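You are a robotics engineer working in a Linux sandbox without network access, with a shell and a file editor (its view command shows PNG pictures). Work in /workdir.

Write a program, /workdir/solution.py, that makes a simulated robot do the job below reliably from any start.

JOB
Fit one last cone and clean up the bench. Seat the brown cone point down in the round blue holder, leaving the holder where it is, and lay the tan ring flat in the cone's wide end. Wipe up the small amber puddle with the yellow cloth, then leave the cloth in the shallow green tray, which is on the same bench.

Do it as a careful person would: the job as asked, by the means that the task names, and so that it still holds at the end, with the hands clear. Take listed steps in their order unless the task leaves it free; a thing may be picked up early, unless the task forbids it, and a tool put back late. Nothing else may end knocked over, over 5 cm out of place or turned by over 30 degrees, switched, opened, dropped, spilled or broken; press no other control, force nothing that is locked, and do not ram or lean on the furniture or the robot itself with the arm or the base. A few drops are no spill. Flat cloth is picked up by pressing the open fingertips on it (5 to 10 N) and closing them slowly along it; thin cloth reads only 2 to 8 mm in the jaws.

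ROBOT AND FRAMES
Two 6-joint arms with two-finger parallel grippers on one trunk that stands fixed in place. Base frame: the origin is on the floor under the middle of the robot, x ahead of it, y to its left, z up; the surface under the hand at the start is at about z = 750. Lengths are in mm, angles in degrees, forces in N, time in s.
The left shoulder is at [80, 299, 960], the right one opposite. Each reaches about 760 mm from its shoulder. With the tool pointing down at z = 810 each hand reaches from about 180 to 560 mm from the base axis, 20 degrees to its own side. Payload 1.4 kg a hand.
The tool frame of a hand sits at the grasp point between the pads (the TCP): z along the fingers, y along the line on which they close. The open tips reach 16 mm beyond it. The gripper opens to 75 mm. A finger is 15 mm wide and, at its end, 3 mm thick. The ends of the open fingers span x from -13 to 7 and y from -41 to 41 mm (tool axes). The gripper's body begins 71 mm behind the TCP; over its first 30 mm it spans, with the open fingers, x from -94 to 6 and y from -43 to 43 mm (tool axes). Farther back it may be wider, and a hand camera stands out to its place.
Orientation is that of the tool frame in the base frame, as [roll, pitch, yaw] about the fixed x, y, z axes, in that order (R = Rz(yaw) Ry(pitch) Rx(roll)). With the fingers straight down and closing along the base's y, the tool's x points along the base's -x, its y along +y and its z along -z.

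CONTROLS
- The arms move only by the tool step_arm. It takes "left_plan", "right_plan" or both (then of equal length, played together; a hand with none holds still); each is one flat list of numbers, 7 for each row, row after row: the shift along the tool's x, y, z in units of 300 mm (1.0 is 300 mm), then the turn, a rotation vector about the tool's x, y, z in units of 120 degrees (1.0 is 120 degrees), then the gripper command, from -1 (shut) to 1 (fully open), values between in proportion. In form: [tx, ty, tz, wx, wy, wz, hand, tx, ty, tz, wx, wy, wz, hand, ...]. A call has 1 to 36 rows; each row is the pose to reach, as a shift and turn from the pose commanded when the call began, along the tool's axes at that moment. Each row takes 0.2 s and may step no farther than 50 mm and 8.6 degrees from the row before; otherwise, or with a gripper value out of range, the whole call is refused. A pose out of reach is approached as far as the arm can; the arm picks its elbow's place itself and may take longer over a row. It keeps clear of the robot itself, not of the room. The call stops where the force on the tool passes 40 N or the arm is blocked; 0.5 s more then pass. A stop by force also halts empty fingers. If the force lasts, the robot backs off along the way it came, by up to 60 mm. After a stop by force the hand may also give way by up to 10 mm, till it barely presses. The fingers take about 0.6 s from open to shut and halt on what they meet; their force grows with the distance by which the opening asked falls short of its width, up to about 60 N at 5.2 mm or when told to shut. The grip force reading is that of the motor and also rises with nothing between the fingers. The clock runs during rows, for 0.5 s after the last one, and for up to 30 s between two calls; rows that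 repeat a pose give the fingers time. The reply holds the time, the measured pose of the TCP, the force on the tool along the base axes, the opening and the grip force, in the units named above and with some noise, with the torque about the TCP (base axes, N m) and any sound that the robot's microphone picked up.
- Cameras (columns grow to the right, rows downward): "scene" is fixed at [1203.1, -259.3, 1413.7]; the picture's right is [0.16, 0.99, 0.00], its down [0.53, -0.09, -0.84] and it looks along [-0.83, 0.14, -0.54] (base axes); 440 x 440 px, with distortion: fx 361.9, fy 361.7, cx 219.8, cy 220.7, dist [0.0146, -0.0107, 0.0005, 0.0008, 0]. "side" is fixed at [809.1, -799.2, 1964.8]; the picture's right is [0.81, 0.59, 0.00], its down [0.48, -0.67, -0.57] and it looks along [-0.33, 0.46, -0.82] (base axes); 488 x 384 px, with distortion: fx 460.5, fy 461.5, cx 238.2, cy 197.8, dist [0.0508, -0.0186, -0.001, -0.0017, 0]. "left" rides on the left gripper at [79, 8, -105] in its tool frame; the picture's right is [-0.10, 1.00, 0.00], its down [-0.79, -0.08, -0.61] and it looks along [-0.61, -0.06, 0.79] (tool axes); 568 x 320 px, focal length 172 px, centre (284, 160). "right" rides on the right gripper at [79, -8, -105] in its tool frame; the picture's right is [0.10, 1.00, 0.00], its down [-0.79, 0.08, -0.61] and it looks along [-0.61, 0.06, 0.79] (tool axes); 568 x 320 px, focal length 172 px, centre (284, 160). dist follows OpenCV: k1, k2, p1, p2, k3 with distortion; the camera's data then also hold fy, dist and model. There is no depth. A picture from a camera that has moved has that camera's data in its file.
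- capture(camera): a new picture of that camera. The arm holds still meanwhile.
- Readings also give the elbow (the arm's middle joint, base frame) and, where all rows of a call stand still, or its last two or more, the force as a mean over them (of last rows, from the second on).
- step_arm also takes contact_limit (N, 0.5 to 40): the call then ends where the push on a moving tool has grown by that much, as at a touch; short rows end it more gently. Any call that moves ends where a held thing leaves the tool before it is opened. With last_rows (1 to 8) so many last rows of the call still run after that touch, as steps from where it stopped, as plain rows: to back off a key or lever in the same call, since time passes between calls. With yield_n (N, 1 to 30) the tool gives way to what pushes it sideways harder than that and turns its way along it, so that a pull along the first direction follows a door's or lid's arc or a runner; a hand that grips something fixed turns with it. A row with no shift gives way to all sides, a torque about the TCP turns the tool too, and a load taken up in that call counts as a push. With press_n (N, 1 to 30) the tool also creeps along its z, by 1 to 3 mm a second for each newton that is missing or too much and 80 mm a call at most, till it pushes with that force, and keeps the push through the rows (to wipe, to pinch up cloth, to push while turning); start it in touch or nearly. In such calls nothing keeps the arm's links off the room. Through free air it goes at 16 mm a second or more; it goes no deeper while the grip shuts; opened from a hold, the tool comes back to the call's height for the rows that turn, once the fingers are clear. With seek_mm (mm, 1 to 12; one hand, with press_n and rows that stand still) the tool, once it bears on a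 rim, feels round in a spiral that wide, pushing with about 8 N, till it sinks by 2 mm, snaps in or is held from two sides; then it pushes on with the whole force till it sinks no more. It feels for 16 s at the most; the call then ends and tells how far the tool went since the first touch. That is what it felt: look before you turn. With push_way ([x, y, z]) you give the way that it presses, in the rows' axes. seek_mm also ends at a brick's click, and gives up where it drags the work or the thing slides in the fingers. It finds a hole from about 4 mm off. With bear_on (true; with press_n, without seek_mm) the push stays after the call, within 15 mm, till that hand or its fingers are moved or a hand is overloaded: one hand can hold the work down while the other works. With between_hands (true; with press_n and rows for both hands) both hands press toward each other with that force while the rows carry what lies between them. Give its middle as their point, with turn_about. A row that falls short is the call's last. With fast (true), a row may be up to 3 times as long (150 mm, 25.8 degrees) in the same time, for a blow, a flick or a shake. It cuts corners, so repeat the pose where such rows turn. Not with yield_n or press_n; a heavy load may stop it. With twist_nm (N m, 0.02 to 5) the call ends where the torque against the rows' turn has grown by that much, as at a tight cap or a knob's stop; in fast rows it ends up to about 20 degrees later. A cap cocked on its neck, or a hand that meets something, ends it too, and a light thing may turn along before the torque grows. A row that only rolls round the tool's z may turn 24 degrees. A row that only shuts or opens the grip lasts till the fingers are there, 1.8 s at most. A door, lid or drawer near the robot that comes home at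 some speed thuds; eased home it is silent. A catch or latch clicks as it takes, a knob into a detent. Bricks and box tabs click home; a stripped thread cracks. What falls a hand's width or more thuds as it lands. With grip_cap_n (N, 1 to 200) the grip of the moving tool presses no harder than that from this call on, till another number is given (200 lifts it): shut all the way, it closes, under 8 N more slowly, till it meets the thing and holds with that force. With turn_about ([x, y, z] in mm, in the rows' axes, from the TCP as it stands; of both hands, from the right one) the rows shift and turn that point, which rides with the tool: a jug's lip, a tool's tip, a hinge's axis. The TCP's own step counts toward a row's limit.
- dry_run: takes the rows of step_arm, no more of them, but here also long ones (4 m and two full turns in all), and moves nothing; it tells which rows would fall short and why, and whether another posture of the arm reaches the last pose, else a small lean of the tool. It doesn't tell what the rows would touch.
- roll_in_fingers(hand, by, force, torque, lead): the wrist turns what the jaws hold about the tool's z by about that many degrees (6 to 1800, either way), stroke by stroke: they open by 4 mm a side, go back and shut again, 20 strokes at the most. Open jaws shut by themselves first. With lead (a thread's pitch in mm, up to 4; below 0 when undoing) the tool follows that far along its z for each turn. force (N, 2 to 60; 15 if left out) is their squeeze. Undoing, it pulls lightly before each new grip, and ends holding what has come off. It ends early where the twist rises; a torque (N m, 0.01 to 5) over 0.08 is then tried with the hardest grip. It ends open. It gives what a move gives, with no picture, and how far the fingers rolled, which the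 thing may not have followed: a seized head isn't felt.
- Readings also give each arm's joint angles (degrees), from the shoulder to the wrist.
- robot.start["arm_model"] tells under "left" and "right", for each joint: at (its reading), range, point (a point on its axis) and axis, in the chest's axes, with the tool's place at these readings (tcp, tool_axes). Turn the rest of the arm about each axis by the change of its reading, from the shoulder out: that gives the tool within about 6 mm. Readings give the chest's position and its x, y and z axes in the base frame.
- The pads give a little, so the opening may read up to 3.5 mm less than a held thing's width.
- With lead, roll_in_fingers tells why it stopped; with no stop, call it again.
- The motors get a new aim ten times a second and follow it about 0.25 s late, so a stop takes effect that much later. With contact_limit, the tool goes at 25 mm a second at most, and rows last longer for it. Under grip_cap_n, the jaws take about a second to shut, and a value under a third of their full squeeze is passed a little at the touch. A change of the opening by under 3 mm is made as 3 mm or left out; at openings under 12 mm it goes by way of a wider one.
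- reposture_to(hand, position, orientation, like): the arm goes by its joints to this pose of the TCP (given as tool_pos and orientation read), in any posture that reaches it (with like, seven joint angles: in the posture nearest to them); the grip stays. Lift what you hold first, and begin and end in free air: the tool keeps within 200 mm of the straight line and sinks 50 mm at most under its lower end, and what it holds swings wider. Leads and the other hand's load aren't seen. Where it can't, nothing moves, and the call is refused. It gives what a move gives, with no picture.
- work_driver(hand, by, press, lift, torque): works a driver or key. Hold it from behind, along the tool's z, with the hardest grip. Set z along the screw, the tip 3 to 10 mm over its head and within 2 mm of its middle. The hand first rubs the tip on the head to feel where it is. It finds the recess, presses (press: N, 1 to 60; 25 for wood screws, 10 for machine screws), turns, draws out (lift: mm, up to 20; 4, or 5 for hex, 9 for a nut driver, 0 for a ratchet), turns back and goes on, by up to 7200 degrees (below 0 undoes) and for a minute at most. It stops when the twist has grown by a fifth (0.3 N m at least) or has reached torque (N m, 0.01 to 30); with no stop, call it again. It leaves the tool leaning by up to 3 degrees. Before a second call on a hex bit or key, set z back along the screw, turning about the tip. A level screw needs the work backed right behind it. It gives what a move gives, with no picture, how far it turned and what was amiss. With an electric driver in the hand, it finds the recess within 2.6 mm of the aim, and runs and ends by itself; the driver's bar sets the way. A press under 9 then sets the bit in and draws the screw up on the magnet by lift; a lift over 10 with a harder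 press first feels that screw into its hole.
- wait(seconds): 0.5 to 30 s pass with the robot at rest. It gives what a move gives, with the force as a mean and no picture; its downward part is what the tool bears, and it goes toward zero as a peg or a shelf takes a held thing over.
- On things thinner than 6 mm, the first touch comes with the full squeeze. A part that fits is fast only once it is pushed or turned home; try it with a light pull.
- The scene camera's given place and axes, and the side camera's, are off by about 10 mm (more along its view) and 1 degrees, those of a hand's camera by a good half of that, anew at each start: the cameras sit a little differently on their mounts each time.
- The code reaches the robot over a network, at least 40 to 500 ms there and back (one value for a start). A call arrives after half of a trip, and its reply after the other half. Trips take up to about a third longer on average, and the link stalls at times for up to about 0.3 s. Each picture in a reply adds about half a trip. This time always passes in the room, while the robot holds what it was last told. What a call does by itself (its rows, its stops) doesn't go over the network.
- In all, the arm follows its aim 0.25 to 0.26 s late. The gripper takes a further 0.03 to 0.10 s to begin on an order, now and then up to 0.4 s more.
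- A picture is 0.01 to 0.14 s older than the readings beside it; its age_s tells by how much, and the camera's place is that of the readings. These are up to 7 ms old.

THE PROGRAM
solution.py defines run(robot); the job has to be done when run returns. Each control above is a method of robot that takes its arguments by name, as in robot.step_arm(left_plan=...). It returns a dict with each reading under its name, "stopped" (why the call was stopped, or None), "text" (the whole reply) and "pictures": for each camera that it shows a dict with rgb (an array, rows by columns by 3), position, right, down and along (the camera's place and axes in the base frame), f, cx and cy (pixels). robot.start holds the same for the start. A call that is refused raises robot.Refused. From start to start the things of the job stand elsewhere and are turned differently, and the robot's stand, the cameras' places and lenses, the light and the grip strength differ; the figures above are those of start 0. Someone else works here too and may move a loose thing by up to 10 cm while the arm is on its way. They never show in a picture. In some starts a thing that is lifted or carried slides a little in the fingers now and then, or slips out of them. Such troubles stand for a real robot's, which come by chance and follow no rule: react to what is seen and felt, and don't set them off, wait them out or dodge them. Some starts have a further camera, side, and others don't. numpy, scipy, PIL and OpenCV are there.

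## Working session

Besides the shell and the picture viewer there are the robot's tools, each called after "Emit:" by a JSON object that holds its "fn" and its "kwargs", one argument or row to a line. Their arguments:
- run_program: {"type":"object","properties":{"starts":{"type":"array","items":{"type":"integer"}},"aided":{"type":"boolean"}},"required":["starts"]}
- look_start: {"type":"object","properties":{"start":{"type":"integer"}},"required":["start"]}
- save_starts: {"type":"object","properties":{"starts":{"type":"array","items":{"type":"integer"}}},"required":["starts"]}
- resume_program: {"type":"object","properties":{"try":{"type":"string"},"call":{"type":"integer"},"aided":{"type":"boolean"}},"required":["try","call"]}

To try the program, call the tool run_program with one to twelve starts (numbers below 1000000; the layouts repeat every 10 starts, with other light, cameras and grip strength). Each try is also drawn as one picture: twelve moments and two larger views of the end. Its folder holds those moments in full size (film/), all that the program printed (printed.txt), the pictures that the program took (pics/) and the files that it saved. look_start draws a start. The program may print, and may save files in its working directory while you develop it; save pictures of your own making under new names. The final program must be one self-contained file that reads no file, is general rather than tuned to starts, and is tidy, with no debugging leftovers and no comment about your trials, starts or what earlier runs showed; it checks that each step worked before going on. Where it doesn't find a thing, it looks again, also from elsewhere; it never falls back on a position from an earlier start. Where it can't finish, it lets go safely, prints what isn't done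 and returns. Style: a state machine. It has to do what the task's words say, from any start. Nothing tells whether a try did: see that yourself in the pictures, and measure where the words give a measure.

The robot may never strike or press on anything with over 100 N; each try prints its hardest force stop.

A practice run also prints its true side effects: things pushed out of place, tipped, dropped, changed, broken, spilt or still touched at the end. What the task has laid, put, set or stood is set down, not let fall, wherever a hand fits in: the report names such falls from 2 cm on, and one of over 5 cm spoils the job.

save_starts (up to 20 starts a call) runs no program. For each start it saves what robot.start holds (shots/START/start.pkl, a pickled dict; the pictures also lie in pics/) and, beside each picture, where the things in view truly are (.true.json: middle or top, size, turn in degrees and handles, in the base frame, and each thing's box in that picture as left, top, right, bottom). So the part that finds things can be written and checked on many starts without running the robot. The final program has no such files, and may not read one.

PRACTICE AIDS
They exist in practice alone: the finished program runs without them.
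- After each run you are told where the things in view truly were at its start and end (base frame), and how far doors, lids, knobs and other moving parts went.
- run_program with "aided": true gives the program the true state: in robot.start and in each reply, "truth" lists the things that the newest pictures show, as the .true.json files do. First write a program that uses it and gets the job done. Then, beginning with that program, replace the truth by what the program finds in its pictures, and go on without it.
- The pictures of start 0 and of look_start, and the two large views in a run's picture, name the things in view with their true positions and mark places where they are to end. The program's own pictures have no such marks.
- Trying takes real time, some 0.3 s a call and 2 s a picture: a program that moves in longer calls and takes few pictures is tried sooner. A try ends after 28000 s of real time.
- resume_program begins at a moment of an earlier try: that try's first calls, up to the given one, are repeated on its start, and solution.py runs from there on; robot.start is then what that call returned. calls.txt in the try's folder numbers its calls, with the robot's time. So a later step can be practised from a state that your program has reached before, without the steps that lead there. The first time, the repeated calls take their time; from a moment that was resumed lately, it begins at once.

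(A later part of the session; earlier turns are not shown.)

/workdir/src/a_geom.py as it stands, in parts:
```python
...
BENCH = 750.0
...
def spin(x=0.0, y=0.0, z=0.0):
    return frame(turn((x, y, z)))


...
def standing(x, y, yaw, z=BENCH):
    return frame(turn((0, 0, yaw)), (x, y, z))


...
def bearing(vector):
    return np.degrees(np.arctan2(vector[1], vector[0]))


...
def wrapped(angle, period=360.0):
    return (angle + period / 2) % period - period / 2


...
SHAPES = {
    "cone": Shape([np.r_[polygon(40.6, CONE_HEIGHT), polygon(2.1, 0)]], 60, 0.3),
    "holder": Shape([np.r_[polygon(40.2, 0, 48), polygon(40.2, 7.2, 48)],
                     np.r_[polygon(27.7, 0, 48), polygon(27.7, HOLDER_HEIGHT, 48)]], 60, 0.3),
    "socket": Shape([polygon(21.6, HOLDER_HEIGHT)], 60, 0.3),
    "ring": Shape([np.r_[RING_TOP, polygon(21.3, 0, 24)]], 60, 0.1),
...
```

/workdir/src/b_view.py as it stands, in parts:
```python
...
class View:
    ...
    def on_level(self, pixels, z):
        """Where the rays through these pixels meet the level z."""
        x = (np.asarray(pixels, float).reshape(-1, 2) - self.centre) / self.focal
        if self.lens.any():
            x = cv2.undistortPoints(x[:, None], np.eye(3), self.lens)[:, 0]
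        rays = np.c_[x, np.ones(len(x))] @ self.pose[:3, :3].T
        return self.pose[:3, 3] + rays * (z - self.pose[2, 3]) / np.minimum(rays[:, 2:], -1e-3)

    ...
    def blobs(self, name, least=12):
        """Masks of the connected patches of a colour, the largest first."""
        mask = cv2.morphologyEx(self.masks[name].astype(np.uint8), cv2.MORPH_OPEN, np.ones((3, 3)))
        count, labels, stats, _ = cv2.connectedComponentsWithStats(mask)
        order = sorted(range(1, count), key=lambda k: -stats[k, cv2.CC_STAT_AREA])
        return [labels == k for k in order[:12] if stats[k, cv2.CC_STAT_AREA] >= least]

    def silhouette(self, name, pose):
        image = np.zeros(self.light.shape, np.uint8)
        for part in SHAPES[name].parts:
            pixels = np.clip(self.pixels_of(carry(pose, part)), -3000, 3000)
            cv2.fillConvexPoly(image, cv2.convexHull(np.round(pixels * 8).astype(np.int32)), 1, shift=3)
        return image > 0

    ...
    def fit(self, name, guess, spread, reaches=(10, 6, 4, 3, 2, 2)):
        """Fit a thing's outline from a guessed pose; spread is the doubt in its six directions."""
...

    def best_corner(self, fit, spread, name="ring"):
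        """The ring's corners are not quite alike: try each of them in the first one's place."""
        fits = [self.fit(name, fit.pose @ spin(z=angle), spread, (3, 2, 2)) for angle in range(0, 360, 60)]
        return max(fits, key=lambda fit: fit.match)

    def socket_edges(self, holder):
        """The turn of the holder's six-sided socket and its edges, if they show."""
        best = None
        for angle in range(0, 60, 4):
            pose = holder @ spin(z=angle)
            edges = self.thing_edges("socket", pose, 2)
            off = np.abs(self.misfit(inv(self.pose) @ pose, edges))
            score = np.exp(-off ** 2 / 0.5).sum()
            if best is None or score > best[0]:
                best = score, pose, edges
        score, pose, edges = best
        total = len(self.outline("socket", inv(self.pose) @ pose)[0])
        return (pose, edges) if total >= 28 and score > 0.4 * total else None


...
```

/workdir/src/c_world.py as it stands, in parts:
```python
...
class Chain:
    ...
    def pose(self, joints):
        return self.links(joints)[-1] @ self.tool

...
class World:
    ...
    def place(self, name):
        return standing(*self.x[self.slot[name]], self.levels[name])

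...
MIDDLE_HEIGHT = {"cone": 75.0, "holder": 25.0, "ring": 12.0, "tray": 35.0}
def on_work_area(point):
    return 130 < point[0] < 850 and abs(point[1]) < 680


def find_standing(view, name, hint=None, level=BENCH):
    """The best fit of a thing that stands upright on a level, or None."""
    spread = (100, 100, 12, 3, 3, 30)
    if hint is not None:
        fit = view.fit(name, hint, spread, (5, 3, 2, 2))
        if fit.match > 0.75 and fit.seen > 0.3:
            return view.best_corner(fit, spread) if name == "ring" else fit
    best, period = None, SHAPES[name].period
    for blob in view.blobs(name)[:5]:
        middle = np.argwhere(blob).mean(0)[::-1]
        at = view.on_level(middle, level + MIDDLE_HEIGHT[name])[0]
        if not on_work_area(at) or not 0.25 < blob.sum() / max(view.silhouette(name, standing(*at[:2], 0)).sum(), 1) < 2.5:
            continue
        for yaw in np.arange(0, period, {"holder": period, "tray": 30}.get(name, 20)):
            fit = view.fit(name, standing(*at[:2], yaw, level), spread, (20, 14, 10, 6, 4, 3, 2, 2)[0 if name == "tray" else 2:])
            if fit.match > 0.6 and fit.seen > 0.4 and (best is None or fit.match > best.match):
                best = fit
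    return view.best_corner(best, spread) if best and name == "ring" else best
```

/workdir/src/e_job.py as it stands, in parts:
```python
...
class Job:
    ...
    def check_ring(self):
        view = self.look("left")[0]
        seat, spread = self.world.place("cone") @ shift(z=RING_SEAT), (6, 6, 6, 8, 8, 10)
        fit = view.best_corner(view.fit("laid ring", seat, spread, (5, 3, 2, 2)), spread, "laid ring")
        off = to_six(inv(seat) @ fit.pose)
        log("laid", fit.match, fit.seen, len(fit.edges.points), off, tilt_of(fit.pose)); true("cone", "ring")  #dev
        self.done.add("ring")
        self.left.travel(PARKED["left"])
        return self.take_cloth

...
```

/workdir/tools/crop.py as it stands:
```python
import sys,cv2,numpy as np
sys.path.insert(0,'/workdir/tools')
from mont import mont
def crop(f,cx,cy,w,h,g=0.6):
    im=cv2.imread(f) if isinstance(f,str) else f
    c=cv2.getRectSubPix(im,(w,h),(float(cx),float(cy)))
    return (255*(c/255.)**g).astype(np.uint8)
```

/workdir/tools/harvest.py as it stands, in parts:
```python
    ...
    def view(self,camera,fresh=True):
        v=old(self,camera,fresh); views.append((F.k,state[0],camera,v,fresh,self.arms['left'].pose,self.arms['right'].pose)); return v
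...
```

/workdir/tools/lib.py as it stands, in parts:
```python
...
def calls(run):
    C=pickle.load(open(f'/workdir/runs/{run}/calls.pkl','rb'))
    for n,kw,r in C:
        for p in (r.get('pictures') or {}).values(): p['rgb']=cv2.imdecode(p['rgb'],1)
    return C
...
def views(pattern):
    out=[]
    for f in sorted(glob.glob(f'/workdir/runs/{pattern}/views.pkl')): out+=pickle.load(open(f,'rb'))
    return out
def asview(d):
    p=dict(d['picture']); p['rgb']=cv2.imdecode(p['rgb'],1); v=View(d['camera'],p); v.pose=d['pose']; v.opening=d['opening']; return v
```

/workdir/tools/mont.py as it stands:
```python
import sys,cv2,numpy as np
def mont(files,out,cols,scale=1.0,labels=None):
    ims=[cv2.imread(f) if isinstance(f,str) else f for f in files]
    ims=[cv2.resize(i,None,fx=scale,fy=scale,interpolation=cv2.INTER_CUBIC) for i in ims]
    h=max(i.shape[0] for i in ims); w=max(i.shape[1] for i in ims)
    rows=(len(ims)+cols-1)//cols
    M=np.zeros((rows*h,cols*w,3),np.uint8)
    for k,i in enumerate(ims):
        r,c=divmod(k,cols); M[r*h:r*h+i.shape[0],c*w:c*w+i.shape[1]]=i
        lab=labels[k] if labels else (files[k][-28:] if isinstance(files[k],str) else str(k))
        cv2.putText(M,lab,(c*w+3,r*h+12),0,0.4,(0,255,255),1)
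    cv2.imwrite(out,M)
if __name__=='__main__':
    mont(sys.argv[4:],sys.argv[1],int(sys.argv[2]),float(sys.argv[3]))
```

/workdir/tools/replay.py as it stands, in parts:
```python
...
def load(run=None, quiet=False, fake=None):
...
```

```bash
cd /workdir && cat > /tmp/r2.py <<'E'
exec(open('/workdir/tools/lib.py').read())
V=[d for d in views('014_*') if d['state'] in('take_ring',) and d['camera']=='left' and 'tan ring' in d['truth']]
seen={}
for d in V:
    seen[d['run']]=seen.get(d['run'],0)+1
    if seen[d['run']]>3: continue
    v=asview(d); t=d['truth']['tan ring']
    f=find_standing(v,'ring')
    if f is None: print(d['run'],d['k'],'none'); continue
    row=[]
    for sp in ((100,100,12,3,3,30),(100,100,3,.7,.7,30)):
        fits=[v.fit('ring',standing(*f.pose[:2,3],t['yaw']+a),sp,(5,3,2,2)) for a in range(0,360,60)]
        row.append(' '.join(f'{x.match:.2f}' for x in fits)+f' best {np.argmax([x.match for x in fits])}')
    print(d['run'][4:],d['k'],'z',int(d['left'][2,3]),' | '.join(row),'yaw err',round(wrapped(bearing(fits[0].pose[:,0])-t['yaw']),1))
E
python3 /tmp/r2.py
```

```text
start11 25 z 899 0.93 0.75 0.91 0.74 0.93 0.75 best 0 | 0.93 0.74 0.79 0.75 0.75 0.72 best 0 yaw err 1.2
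start11 28 z 805 0.96 0.82 0.96 0.81 0.97 0.78 best 4 | 0.95 0.86 0.83 0.79 0.79 0.71 best 0 yaw err -0.1
start11 33 z 902 0.92 0.74 0.90 0.76 0.91 0.78 best 0 | 0.92 0.75 0.78 0.76 0.75 0.71 best 0 yaw err 0.5
start12 21 z 902 0.93 0.69 0.91 0.70 0.88 0.69 best 0 | 0.92 0.70 0.73 0.70 0.68 0.67 best 0 yaw err 0.5
start12 23 z 809 0.96 0.76 0.93 0.75 0.93 0.74 best 0 | 0.95 0.73 0.76 0.76 0.65 0.64 best 0 yaw err 1.2
start12 26 z 772 0.95 0.80 0.94 0.84 0.89 0.76 best 0 | 0.94 0.65 0.84 0.73 0.69 0.71 best 0 yaw err 1.3
start13 25 z 901 0.93 0.72 0.90 0.71 0.88 0.70 best 0 | 0.92 0.71 0.72 0.71 0.68 0.68 best 0 yaw err 0.3
start13 27 z 807 0.94 0.69 0.90 0.69 0.90 0.65 best 0 | 0.93 0.71 0.71 0.68 0.66 0.67 best 0 yaw err 0.6
start13 32 z 774 0.92 0.72 0.89 0.71 0.90 0.71 best 0 | 0.91 0.70 0.73 0.70 0.72 0.61 best 0 yaw err 0.3
start14 23 z 903 0.89 0.73 0.83 0.72 0.83 0.71 best 0 | 0.89 0.72 0.76 0.70 0.77 0.71 best 0 yaw err 0.8
start14 26 z 805 0.99 0.86 0.96 0.83 0.95 0.86 best 0 | 0.98 0.85 0.92 0.77 0.92 0.81 best 0 yaw err 0.3
start14 29 z 773 0.98 0.83 0.96 0.80 0.95 0.84 best 0 | 0.98 0.82 0.95 0.77 0.93 0.81 best 0 yaw err -0.2
start15 20 z 902 0.93 0.68 0.89 0.70 0.89 0.67 best 0 | 0.91 0.65 0.68 0.68 0.73 0.69 best 0 yaw err 1.2
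start15 22 z 808 0.97 0.68 0.95 0.71 0.92 0.72 best 0 | 0.95 0.60 0.69 0.71 0.70 0.73 best 0 yaw err 0.9
start15 28 z 774 0.91 0.81 0.94 0.81 0.94 0.79 best 2 | 0.90 0.74 0.77 0.79 0.85 0.86 best 0 yaw err 0.7
start16 21 z 901 0.92 0.71 0.91 0.71 0.88 0.70 best 0 | 0.92 0.69 0.75 0.71 0.70 0.67 best 0 yaw err -0.1
start16 23 z 807 0.92 0.73 0.89 0.75 0.90 0.70 best 0 | 0.91 0.69 0.72 0.75 0.67 0.66 best 0 yaw err 0.8
start16 26 z 773 0.92 0.73 0.91 0.74 0.88 0.73 best 0 | 0.93 0.74 0.77 0.71 0.76 0.67 best 0 yaw err 0.4
start17 20 z 902 0.92 0.75 0.91 0.78 0.91 0.79 best 0 | 0.91 0.73 0.79 0.77 0.74 0.74 best 0 yaw err -0.5
start17 23 z 804 0.93 0.83 0.93 0.83 0.95 0.76 best 4 | 0.93 0.84 0.84 0.80 0.82 0.72 best 0 yaw err -1.4
start17 25 z 773 0.95 0.92 0.95 0.88 0.93 0.83 best 0 | 0.92 0.89 0.87 0.87 0.84 0.82 best 0 yaw err -0.7
start18 28 z 902 0.93 0.71 0.91 0.70 0.88 0.70 best 0 | 0.92 0.69 0.73 0.71 0.69 0.68 best 0 yaw err 0.3
start18 31 z 807 0.93 0.73 0.90 0.72 0.88 0.68 best 0 | 0.92 0.68 0.70 0.70 0.62 0.63 best 0 yaw err 1.4
start18 35 z 773 0.92 0.70 0.88 0.70 0.89 0.69 best 0 | 0.91 0.64 0.70 0.66 0.71 0.64 best 0 yaw err 0.9
start19 21 z 902 0.92 0.74 0.93 0.76 0.91 0.76 best 2 | 0.91 0.70 0.79 0.73 0.78 0.68 best 0 yaw err 0.3
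start19 24 z 804 0.97 0.78 0.95 0.79 0.95 0.74 best 0 | 0.95 0.72 0.84 0.74 0.83 0.69 best 0 yaw err -0.6
start19 31 z 773 0.96 0.92 0.97 0.91 0.95 0.89 best 2 | 0.95 0.78 0.90 0.75 0.88 0.69 best 0 yaw err -0.9
start20 24 z 904 0.94 0.69 0.91 0.69 0.91 0.71 best 0 | 0.94 0.68 0.71 0.69 0.73 0.71 best 0 yaw err 0.9
start20 26 z 805 0.97 0.72 0.92 0.73 0.96 0.69 best 0 | 0.97 0.69 0.72 0.72 0.71 0.64 best 0 yaw err 0.2
start20 29 z 773 0.94 0.72 0.94 0.73 0.94 0.68 best 0 | 0.94 0.69 0.78 0.65 0.84 0.64 best 0 yaw err 0.2
start21 21 z 902 0.90 0.66 0.89 0.71 0.87 0.72 best 0 | 0.89 0.66 0.75 0.70 0.67 0.69 best 0 yaw err 1.1
start21 24 z 808 0.91 0.73 0.89 0.72 0.89 0.77 best 0 | 0.90 0.63 0.78 0.75 0.66 0.69 best 0 yaw err 0.3
start21 27 z 773 0.95 0.89 0.87 0.83 0.89 0.87 best 0 | 0.93 0.71 0.85 0.71 0.77 0.85 best 0 yaw err 1.1
start22 22 z 905 0.92 0.69 0.90 0.68 0.88 0.68 best 0 | 0.91 0.68 0.75 0.68 0.68 0.67 best 0 yaw err 0.8
start22 25 z 807 0.98 0.76 0.95 0.78 0.93 0.77 best 0 | 0.97 0.72 0.71 0.77 0.64 0.68 best 0 yaw err 0.7
start22 28 z 773 0.97 0.75 0.94 0.78 0.93 0.79 best 0 | 0.96 0.68 0.81 0.73 0.71 0.68 best 0 yaw err 0.7
```

```bash
cd /workdir && for s in 11 12 13 14 15 16 17 18 19 20 21 22; do echo "== $s"; grep -A1 -E "held ring|\] laid" runs/014_start$s/log.txt | grep -v '^--' | tail -4 | sed -E 's/\(cone holder.*//; s/\(brown cone \(([0-9 ]*)\) ([-0-9]*).*\(tan/cone \1 \2 (tan/' | cut -c1-170; done
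```

```text
== 11
[117 140] held ring 0 0 5 change [-0.0 0.0 0.0 -0.0 -0.0 0.0] at [495.4 241.2 850.2] 0.83 -30.43
[117 140]    TRUE (tan ring (502 242 859) 149 1 (850 867) )
[120 144] laid 0.98 0.92 95 [0.7 0.0 1.7 -0.1 -0.6 -179.9] 0.38
[120 144]    TRUE cone 500 240 804 150 (tan ring (500 240 845) 150 0 (837 854) ) 
== 12
[36 66] held ring 0 0 8 change [-0.0 0.0 0.0 -0.0 0.0 0.0] at [446.5 291.8 848.5] 0.26 -29.49
[36 66]    TRUE (tan ring (452 289 857) -29 0 (848 865) )
[39 71] laid 0.99 0.94 88 [-0.8 0.7 2.9 -0.1 -0.3 -60.3] 0.29
[39 71]    TRUE cone 450 290 804 -30 (tan ring (450 289 845) -30 1 (837 854) ) 
== 13
[40 63] held ring 0.98 0.59 14 change [2.5 0.6 -1.4 2.8 -3.0 -3.6] at [400.0 286.4 845.7] 4.42 -33.93
[40 63]    TRUE (tan ring (403 291 853) -29 3 (843 863) )
[43 66] laid 0.99 0.94 84 [-0.4 -1.0 1.8 1.1 -0.8 -59.4] 1.24
[43 66]    TRUE cone 400 290 804 -90 (tan ring (400 289 846) -30 1 (837 855) ) 
== 14
[39 59] held ring 0 0 6 change [0.0 -0.0 0.0 0.0 -0.0 -0.0] at [458.4 184.0 849.4] 0.45 -149.57
[39 59]    TRUE (tan ring (453 189 857) -149 1 (848 866) )
[42 63] laid 0.99 0.92 91 [-0.8 0.0 2.5 -0.1 -0.0 -119.8] 0.11
[42 63]    TRUE cone 450 190 804 30 (tan ring (451 190 845) -150 0 (837 854) ) 
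== 15
[41 68] held ring 0 0 4 change [0.0 0.0 0.0 0.0 -0.0 0.0] at [506.5 187.7 849.5] 0.33 -89.01
[41 68]    TRUE (tan ring (502 191 856) -90 1 (848 865) )
[44 72] laid 0.98 0.93 88 [0.6 -0.1 1.6 -1.0 -0.1 -60.0] 0.91
[44 72]    TRUE cone 501 190 804 -89 (tan ring (501 190 845) -89 1 (837 854) ) 
== 16
[34 52] held ring 0 0 9 change [0.0 0.0 -0.0 -0.0 0.0 0.0] at [447.6 188.1 846.4] 0.16 -30.26
[34 52]    TRUE (tan ring (450 190 854) -31 0 (846 862) )
[37 56] laid 0.98 0.88 88 [0.7 -1.4 2.7 0.7 0.4 -52.1] 0.81
[37 56]    TRUE cone 450 190 804 -90 (tan ring (450 190 847) -22 1 (839 856) ) 
== 17
[33 62] held ring 0 0 1 change [0.0 0.0 0.0 -0.0 0.0 0.0] at [446.1 197.2 847.2] 0.24 30.51
[33 62]    TRUE (tan ring (450 191 855) 152 0 (847 863) )
[36 67] laid 0.99 0.92 86 [0.4 0.0 1.8 0.3 0.2 -179.8] 0.21
[36 67]    TRUE cone 451 191 804 -149 (tan ring (451 190 845) 151 0 (837 854) ) 
== 18
[43 72] held ring 0 0 7 change [0.0 0.0 0.0 0.0 0.0 -0.0] at [496.8 289.4 847.1] 0.17 -29.54
[43 72]    TRUE (tan ring (498 292 857) -30 0 (848 865) )
[46 76] laid 0.99 0.93 94 [1.8 -0.8 1.1 0.5 -0.2 0.1] 0.54
[46 76]    TRUE cone 500 290 804 -90 (tan ring (500 290 845) -30 0 (837 853) ) 
== 19
[39 66] held ring 0 0 3 change [-0.0 -0.0 0.0 0.0 0.0 -0.0] at [448.4 291.0 847.5] 0.17 90.03
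[39 66]    TRUE (tan ring (450 289 855) 92 1 (847 864) )
[42 70] laid 0.98 0.86 92 [-0.4 0.2 2.6 0.1 -0.7 119.5] 0.61
[42 70]    TRUE cone 450 290 804 -150 (tan ring (450 289 845) 90 1 (837 854) ) 
== 20
[38 59] held ring 0.97 0.53 30 change [0.5 1.7 2.6 -0.3 0.0 -0.3] at [460.5 284.0 848.5] 0.2 90.27
[38 59]    TRUE (tan ring (449 290 855) 90 1 (846 863) )
[41 63] laid 0.98 0.91 92 [1.3 -0.1 0.5 -0.2 0.4 119.7] 0.34
[41 63]    TRUE cone 450 290 804 -30 (tan ring (450 290 845) 90 0 (837 854) ) 
== 21
[35 50] held ring 0.94 0.63 13 change [-0.9 -1.0 -1.1 -4.7 3.5 -2.1] at [497.8 241.7 847.3] 5.67 -31.89
[35 50]    TRUE (tan ring (503 241 856) 151 0 (848 865) )
[38 53] laid 0.98 0.94 91 [-1.8 1.2 3.7 -1.1 -1.0 120.1] 1.23
[38 53]    TRUE cone 500 240 804 150 (tan ring (500 239 846) 150 2 (837 855) ) 
== 22
[37 53] held ring 0.91 0.52 21 change [0.9 -3.7 5.1 -6.1 7.9 7.9] at [448.8 293.6 852.4] 10.13 -142.07
[37 53]    TRUE (tan ring (449 290 856) -29 0 (847 864) )
[40 56] laid 0.99 0.93 90 [0.4 -0.0 1.2 -0.1 -0.4 -0.4] 0.43
[40 56]    TRUE cone 450 290 804 -30 (tan ring (450 290 845) -30 0 (837 854) ) 
```

```bash
cd /workdir && sed -n '/STATE take_ring/,/STATE take_cloth/p' runs/014_start16/log.txt | cut -c1-200; ls runs/014_start16/pics | grep png | tr '\n' ' '; python3 - <<'E'
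import sys; sys.path.insert(0,'tools')
from mont import mont
from crop import crop
import glob
fs=sorted(glob.glob('runs/014_start16/pics/*_left.png'))
print(fs)
E
```

```text
[19 28] STATE take_ring
[19 28] grasp ring yaw 38.37 lean 15 merit 10.74
[20 31] move left [360.8 278.0 900.0] off [2.3 -1.2 1.5 -0.3 -0.6 0.2] F [3.1 -0.2 0.4] w 75 el 117.1 
[21 31] survey left holder:(0.97 0.66 True) cone:(0.98 0.82 True) ring:(0.92 0.85 True) (cone [447.5 188.9 30.2]) (ring [389.6 300.8 38.5]) (holder [448.2 188.2 31.0])
[22 34] move left [380.1 293.3 807.7] off [-1.0 -0.0 -0.2 0.2 -0.0 0.2] F [-0.7 -0.8 2.0] w 75 el 124.8 
[23 34] survey left holder:(0.9 0.72 True) cone:(0.96 0.79 True) ring:(0.92 0.87 True) (cone [447.2 189.0 30.1]) (ring [389.3 300.9 38.7]) (holder [448.3 188.3 31.0])
[24 37] move left [386.9 299.0 773.9] off [-2.7 -0.0 -0.6 -0.3 0.4 -0.0] F [-1.2 -0.7 0.8] w 75 el 125.1 
[25 38] move left [386.9 299.0 773.9] off [-0.3 -0.1 -0.7 -0.0 0.2 -0.3] F [-3.2 0.2 1.4] w 75 el 124.7 
[26 38] survey left holder:(0.86 0.78 True) cone:(0.87 0.48 True) ring:(0.93 0.71 True) (cone [446.9 189.1 29.8]) (ring [389.1 301.0 38.8]) (holder [448.4 188.2 31.0])
[27 41] grip left 45 -> 57.1 16.6 F [-2.6 0.1 0.0] 
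[28 44] move left [361.3 278.0 900.0] off [-0.8 -0.5 0.3 -0.3 -0.1 0.1] F [1.8 1.3 -2.1] w 57.1 el 117 
[28 44] STATE lay_ring
[29 44] survey left holder:(0.95 0.66 True) cone:(0.98 0.83 True) (cone [446.9 189.0 29.8]) (holder [448.4 188.3 31.0])
[29 44] held ring 0.73 0.65 73 change [2.4 0.0 -0.3 0.4 -1.5 0.2] at [363.9 280.1 876.6] 1.36 39.1
[29 44]    TRUE (tan ring (365 281 885) 38 0 (877 894) )
[30 48] move left [445.3 190.1 899.9] off [0.6 0.3 -0.3 0.4 -0.4 0.2] F [-3.9 1.2 -0.2] w 57.1 el 92.2 
[31 48] survey left holder:(0.99 0.59 True) cone:(0.82 0.59 True) (cone [447.3 188.9 29.9]) (holder [448.4 188.3 30.9])
[31 48] held ring 0.98 0.51 16 change [-1.1 1.5 1.6 1.0 0.4 2.5] at [447.6 191.7 877.9] 1.6 -27.47
[31 48]    TRUE (tan ring (451 192 884) -31 1 (876 893) )
[32 51] move left [445.6 189.9 874.9] off [-0.8 0.3 0.2 -0.1 0.5 -0.1] F [-1.3 -0.7 0.8] w 57.1 el 95.2 
[33 52] move left [445.6 189.9 869.9] off [0.3 -0.7 -0.1 -0.2 -0.1 -0.2] F [0.6 -0.2 1.1] w 57.1 el 96.3 
[34 52] held ring 0 0 9 change [0.0 0.0 -0.0 -0.0 0.0 0.0] at [447.6 188.1 846.4] 0.16 -30.26
[34 52]    TRUE (tan ring (450 190 854) -31 0 (846 862) )
[35 54] grip left 75 -> 75 0 F [0.6 -0.3 1.5] 
[36 56] move left [446.3 189.2 914.7] off [0.6 0.2 -1.8 0.0 0.2 -0.0] F [-0.1 0.7 -1.5] w 75 el 89.5 
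[36 56] STATE check_ring
[37 56] survey left holder:(0.98 0.59 True) (holder [448.5 188.2 30.9])
[37 56] laid 0.98 0.88 88 [0.7 -1.4 2.7 0.7 0.4 -52.1] 0.81
[37 56]    TRUE (brown cone (450 190 804) -90 0 (754 853) ) (tan ring (450 190 847) -22 1 (839 856) ) (cone holder (450 190 776) -90 0 (750 802) )
[38 59] move left [250.0 370.0 990.0] off [1.0 -0.1 4.5 0.3 -1.2 0.1] F [2.9 0.2 1.5] w 75 el 108 
[38 59] STATE take_cloth
000_left.png 000_right.png 000_scene.png 000_side.png 004_left.png 006_left.png 009_left.png 013_left.png 015_left.png 019_left.png 024_left.png 026_left.png 029_left.png 032_left.png 036_left.png 039_left.png 042_left.png 046_left.png 050_right.png 051_scene.png 053_right.png 056_right.png 062_right.png 063_scene.png 072_right.png 073_scene.png 075_right.png 077_right.png 084_right.png 085_scene.png 089_right.png 090_left.png 091_scene.png 094_left.png 095_right.png 096_scene.png 097_side.png 099_right.png 100_scene.png 103_scene.png 108_right.png 109_scene.png ['runs/014_start16/pics/000_left.png', 'runs/014_start16/pics/004_left.png', 'runs/014_start16/pics/006_left.png', 'runs/014_start16/pics/009_left.png', 'runs/014_start16/pics/013_left.png', 'runs/014_start16/pics/015_left.png', 'runs/014_start16/pics/019_left.png', 'runs/014_start16/pics/024_left.png', 'runs/014_start16/pics/026_left.png', 'runs/014_start16/pics/029_left.png', 'runs/014_start16/pics/032_left.png', 'runs/014_start16/pics/036_left.png', 'runs/014_start16/pics/039_left.png', 'runs/014_start16/pics/042_left.png', 'runs/014_start16/pics/046_left.png', 'runs/014_start16/pics/090_left.png', 'runs/014_start16/pics/094_left.png']
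```

```bash
cd /workdir && python3 - <<'E'
import sys; sys.path.insert(0,'tools')
from mont import mont
from crop import crop
import glob,cv2
P='runs/014_start16/pics/'
ims=[crop(P+f,284,135,150,130) for f in ('039_left.png','042_left.png','046_left.png')]
import json
fs=sorted(glob.glob('runs/014_start18/pics/*_left.png')); 
ims+=[crop(f,284,135,150,130) for f in fs[-5:-2]]
mont(ims,'view/m.png',3,3.4)
E
```

```text
(no output)
```

View /workdir/view/m.png

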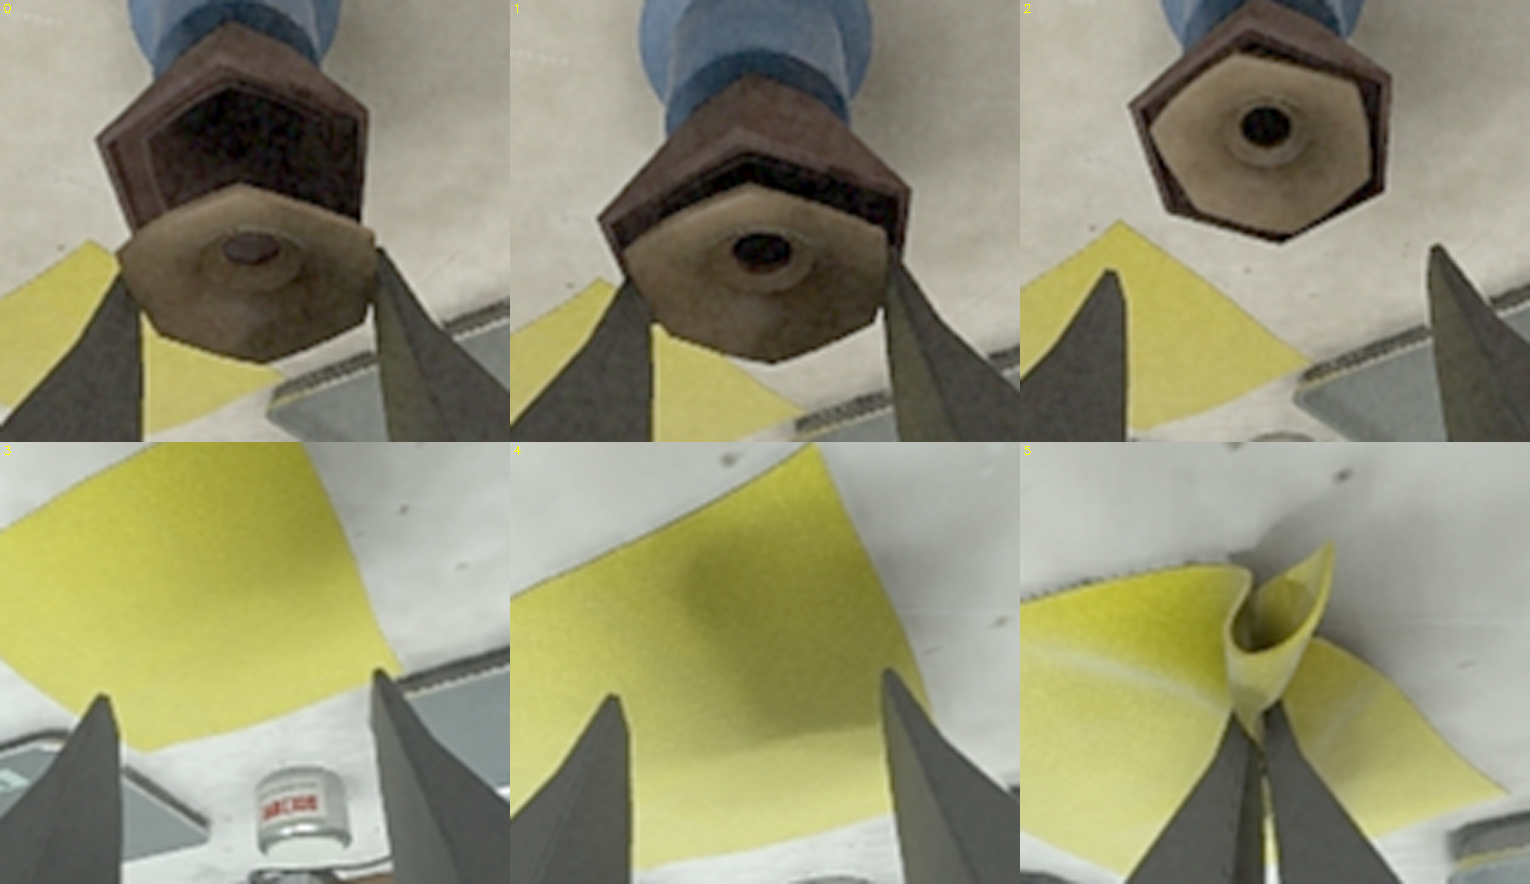

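```bash
cd /workdir && cat > tools/jumps.py <<'E'
import sys,glob,pickle,numpy as np
def key(d): return int(d.split('start')[1])
for d in sorted(glob.glob(f'/workdir/runs/{sys.argv[1]}_start*'),key=key):
    C=pickle.load(open(d+'/calls.pkl','rb')); last={}; R={}; out=[]
    for k,(n,kw,r) in enumerate(C):
        R={**R,**r}
        for t in r.get('truth') or []:
            if 'centre' not in t: continue
            nm=t['name']; c=np.array(t['centre'],float)
            if nm=='cone holder' and c[1]>500: continue
            near=min(np.linalg.norm(c-R[h+'_tool_pos'])+(1000 if R[h+'_gripper_width']>(70 if 'ring' in nm else 25) else 0) for h in('left','right'))
            if nm in last and sum(x['name']==nm for x in r['truth'])==1:
                c0,near0,k0=last[nm]
                if np.linalg.norm(c-c0)>4 and near>200 and near0>200 and nm not in('yellow wiping cloth',): out.append(f'{nm} {k0}->{k} {c0.astype(int)}->{c.astype(int)}')
            last[nm]=c,near,k
    print(key(d),'side' if 'side' in C[0][2]['pictures'] else '-',out)
E
python3 tools/jumps.py 014; grep -h "held cone" runs/014_start*/log.txt | awk '{print $5,$6,$7,$9,$10,$11,$12,$13,$14}' | paste - - - - | cut -c1-220
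```

```text
11 side ['glue bottle 120->121 [760 405 804]->[620 400 804]', 'glue bottle 135->136 [760 405 804]->[620 400 804]', 'glue bottle 151->152 [760 405 804]->[620 400 804]']
12 side ['glue bottle 39->40 [710 455 804]->[570 450 804]', 'glue bottle 47->48 [710 455 804]->[570 450 804]']
13 side ['glue bottle 43->44 [660 455 804]->[520 450 804]', 'glue bottle 78->79 [660 455 804]->[520 450 804]']
14 side ['glue bottle 21->22 [710 355 804]->[570 350 804]', 'glue bottle 30->31 [710 355 804]->[570 350 804]', 'glue bottle 42->43 [710 355 804]->[570 350 804]']
15 side ['glue bottle 27->28 [760 355 804]->[620 350 804]', 'glue bottle 44->45 [760 355 804]->[620 350 804]']
16 side ['glue bottle 8->9 [710 355 804]->[570 350 804]', 'glue bottle 37->38 [710 355 804]->[570 350 804]', 'glue bottle 69->70 [710 355 804]->[570 350 804]']
17 side ['glue bottle 36->37 [710 355 804]->[570 350 804]']
18 side ['glue bottle 46->47 [760 455 804]->[620 450 804]', 'glue bottle 63->64 [760 455 804]->[620 450 804]']
19 side ['glue bottle 19->20 [710 455 804]->[570 450 804]', 'glue bottle 32->33 [710 455 804]->[570 450 804]', 'glue bottle 42->43 [710 455 804]->[570 450 804]', 'glue bottle 50->51 [710 455 804]->[570 450 804]']
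20 side ['glue bottle 41->42 [710 455 804]->[570 450 804]', 'glue bottle 49->50 [710 455 804]->[570 450 804]']
21 side ['glue bottle 38->39 [760 405 804]->[620 400 804]', 'glue bottle 54->55 [760 405 804]->[620 400 804]']
22 side ['glue bottle 40->41 [710 455 804]->[570 450 804]', 'glue bottle 55->56 [710 455 804]->[570 450 804]']
0.95 0.77 97 [-0.1 -0.1 0.0 -0.0 -0.1 0.0]	0.95 0.77 85 [-1.7 -0.8 0.5 -0.2 0.4 -0.6]	0.95 0.77 87 [0.4 0.2 -0.4 0.1 -0.1 0.3]	0.96 0.77 67 [4.3 -0.3 -0.6 -0.1 -1.7 0.7]
0.98 0.71 65 [0.4 1.0 1.4 -0.2 0.0 -0.1]	0.95 0.75 88 [1.1 -0.1 0.1 0.2 -0.3 0.3]	0.98 0.74 43 [-1.2 0.5 0.0 0.6 0.5 -0.4]	0.97 0.78 91 [-3.1 -1.0 -2.5 -0.9 0.4 0.1]
0.96 0.78 83 [-0.1 -2.3 -0.7 -1.0 0.2 0.4]	0.97 0.78 54 [-0.6 0.7 0.1 -0.1 0.3 -0.1]	0.91 0.75 80 [-3.5 1.1 -1.2 0.2 1.0 0.4]	0.97 0.77 94 [-0.4 0.4 0.4 -0.2 -0.1 -1.0]
0.98 0.78 70 [2.8 -0.8 -1.4 -0.2 -1.2 0.6]	0.96 0.75 69 [-1.2 -1.2 0.9 -0.8 -0.7 -0.8]	0.97 0.77 80 [0.0 -0.1 0.1 0.0 -0.0 0.2]	0.96 0.77 55 [1.0 -0.2 -0.3 -0.0 0.1 0.6]
0.99 0.72 92 [1.9 -0.5 0.9 -0.8 -0.6 0.3]	0.98 0.75 72 [-0.4 -1.3 0.5 -0.2 -0.2 -0.4]	0.99 0.72 47 [1.1 0.2 -0.6 0.1 -0.2 0.4]	0.91 0.76 87 [-1.3 -1.9 1.1 -0.4 -0.3 0.2]
0.97 0.76 64 [-0.7 0.2 0.1 0.0 0.4 -0.5]	0.95 0.77 66 [1.4 -0.6 -0.5 -0.3 -0.7 -0.1]	0.95 0.76 95 [-1.2 -1.3 0.6 -0.3 -0.3 0.2]	0.96 0.75 87 [-1.3 -1.7 -0.1 -0.5 0.2 -0.5]
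0.96 0.76 88 [1.2 0.3 -0.5 -0.1 -0.1 0.2]	0.89 0.77 60 [3.8 -1.0 -0.5 -0.5 -1.6 0.2]	0.99 0.7 53 [1.6 0.6 2.4 -0.6 -0.7 0.4]	0.97 0.71 78 [0.5 0.9 0.2 0.2 -0.1 0.7]
0.98 0.7 46 [-0.2 -0.9 0.1 -0.4 -0.3 0.1]	0.97 0.77 67 [-2.5 -2.0 -1.0 -0.8 1.0 -0.0]	0.97 0.78 85 [-0.9 -0.7 0.6 -0.5 0.0 -1.3]	0.91 0.76 58 [2.2 -4.2 0.6 -2.5 -0.7 -0.3]
0.97 0.73 76 [-1.0 -0.5 1.6 -0.4 -0.2 -0.8]	0.97 0.73 77 [0.2 -0.4 -0.1 -0.2 -0.2 -0.1]	0.95 0.74 52 [1.6 -0.9 -0.1 -0.8 -1.3 -1.5]	0.99 0.7 56 [0.4 1.6 0.8 -0.0 -0.9 -0.4]
0.98 0.74 69 [1.2 -0.1 0.0 0.2 -0.2 0.7]	0.99 0.74 46 [-0.9 0.1 0.3 0.4 0.3 -0.6]		
```

```bash
cd /workdir && python3 - <<'E'
import re
s=open('src/b_view.py').read()
old=s[s.index("    def best_corner("):s.index("    def socket_edges(")]
new='''    def best_corner(self, name, pose, spread):
        """The ring's corners are not quite alike: fit it with each of them in the first one's place."""
        fits = [self.fit(name, pose @ spin(z=angle), spread, (5, 3, 2, 2)) for angle in range(0, 360, 60)]
        return max(fits, key=lambda fit: fit.match)

'''
s=s.replace(old,new); open('src/b_view.py','w').write(s)
s=open('src/c_world.py').read()
old=s[s.index("def find_standing("):]
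new='''def find_standing(view, name, hint=None, level=BENCH):
    """The best fit of a thing that stands upright on a level, or None."""
    spread = (100, 100, 12, 3, 3, 30)
    best = view.fit(name, hint, spread, (5, 3, 2, 2)) if hint is not None else None
    if best is None or best.match < (0.6 if name == "ring" else 0.75) or best.seen < 0.3:
        reaches = (20, 14, 10, 6, 4, 3, 2, 2)[0 if name == "tray" else 2:]
        fits = [view.fit(name, guess, spread, reaches) for guess in standing_guesses(view, name, level)]
        best = max((fit for fit in fits if fit.match > 0.6 and fit.seen > 0.4), key=lambda fit: fit.match, default=None)
    if best and name == "ring":
        x, y, z = best.pose[:3, 3]
        best = view.best_corner(name, standing(x, y, bearing(best.pose[:, 0]), z), (100, 100, 12, 1, 1, 30))
    return best


def standing_guesses(view, name, level):
    """Upright poses under the patches of a thing's colour that are about its size."""
    period = SHAPES[name].period
    for blob in view.blobs(name)[:5]:
        at = view.on_level(np.argwhere(blob).mean(0)[::-1], level + MIDDLE_HEIGHT[name])[0]
        size = max(view.silhouette(name, standing(*at[:2], 0)).sum(), 1)
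        if on_work_area(at) and 0.25 < blob.sum() / size < 2.5:
            for yaw in range(0, period, {"holder": period, "tray": 30}.get(name, 20)):
                yield standing(*at[:2], yaw, level)
'''
s=s.replace(old,new); open('src/c_world.py','w').write(s)
s=open('src/e_job.py').read()
s=s.replace('''fit = view.best_corner(view.fit("laid ring", seat, spread, (5, 3, 2, 2)), spread, "laid ring")''','''fit = view.best_corner("laid ring", view.fit("laid ring", seat, spread, (5, 3, 2, 2)).pose, spread)''')
open('src/e_job.py','w').write(s)
E
cat > /tmp/r3.py <<'E'
exec(open('/workdir/tools/lib.py').read())
import collections
V=[d for d in views('014_*') if d['state'] in('begin','take_cone','take_ring','find_ring') and 'tan ring' in d['truth']]
st=collections.defaultdict(list)
for d in V[::2]:
    v=asview(d); t=d['truth']['tan ring']
    f=find_standing(v,'ring')
    st[d['state'],d['camera']].append((np.nan,np.nan) if f is None else (f.match,abs(wrapped(bearing(f.pose[:,0])-t['yaw']))))
for k,a in st.items():
    a=np.array(a); print(k,len(a),'none',np.isnan(a[:,0]).sum(),'match',np.nanpercentile(a[:,0],[0,10,50]),'right corner',(a[:,1]<15).sum())
E
python3 /tmp/r3.py; python3 tools/build.py dev e_job
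```

```text
('begin', 'scene') 12 none 0 match [0.85 0.86 0.9 ] right corner 12
('begin', 'left') 12 none 0 match [0.84 0.86 0.89] right corner 12
('take_cone', 'left') 24 none 9 match [0.77 0.81 0.91] right corner 14
('take_ring', 'left') 21 none 0 match [0.9  0.91 0.95] right corner 21
('find_ring', 'scene') 3 none 0 match [0.88 0.88 0.89] right corner 2
('find_ring', 'left') 6 none 0 match [0.91 0.91 0.92] right corner 6
1310 lines
```

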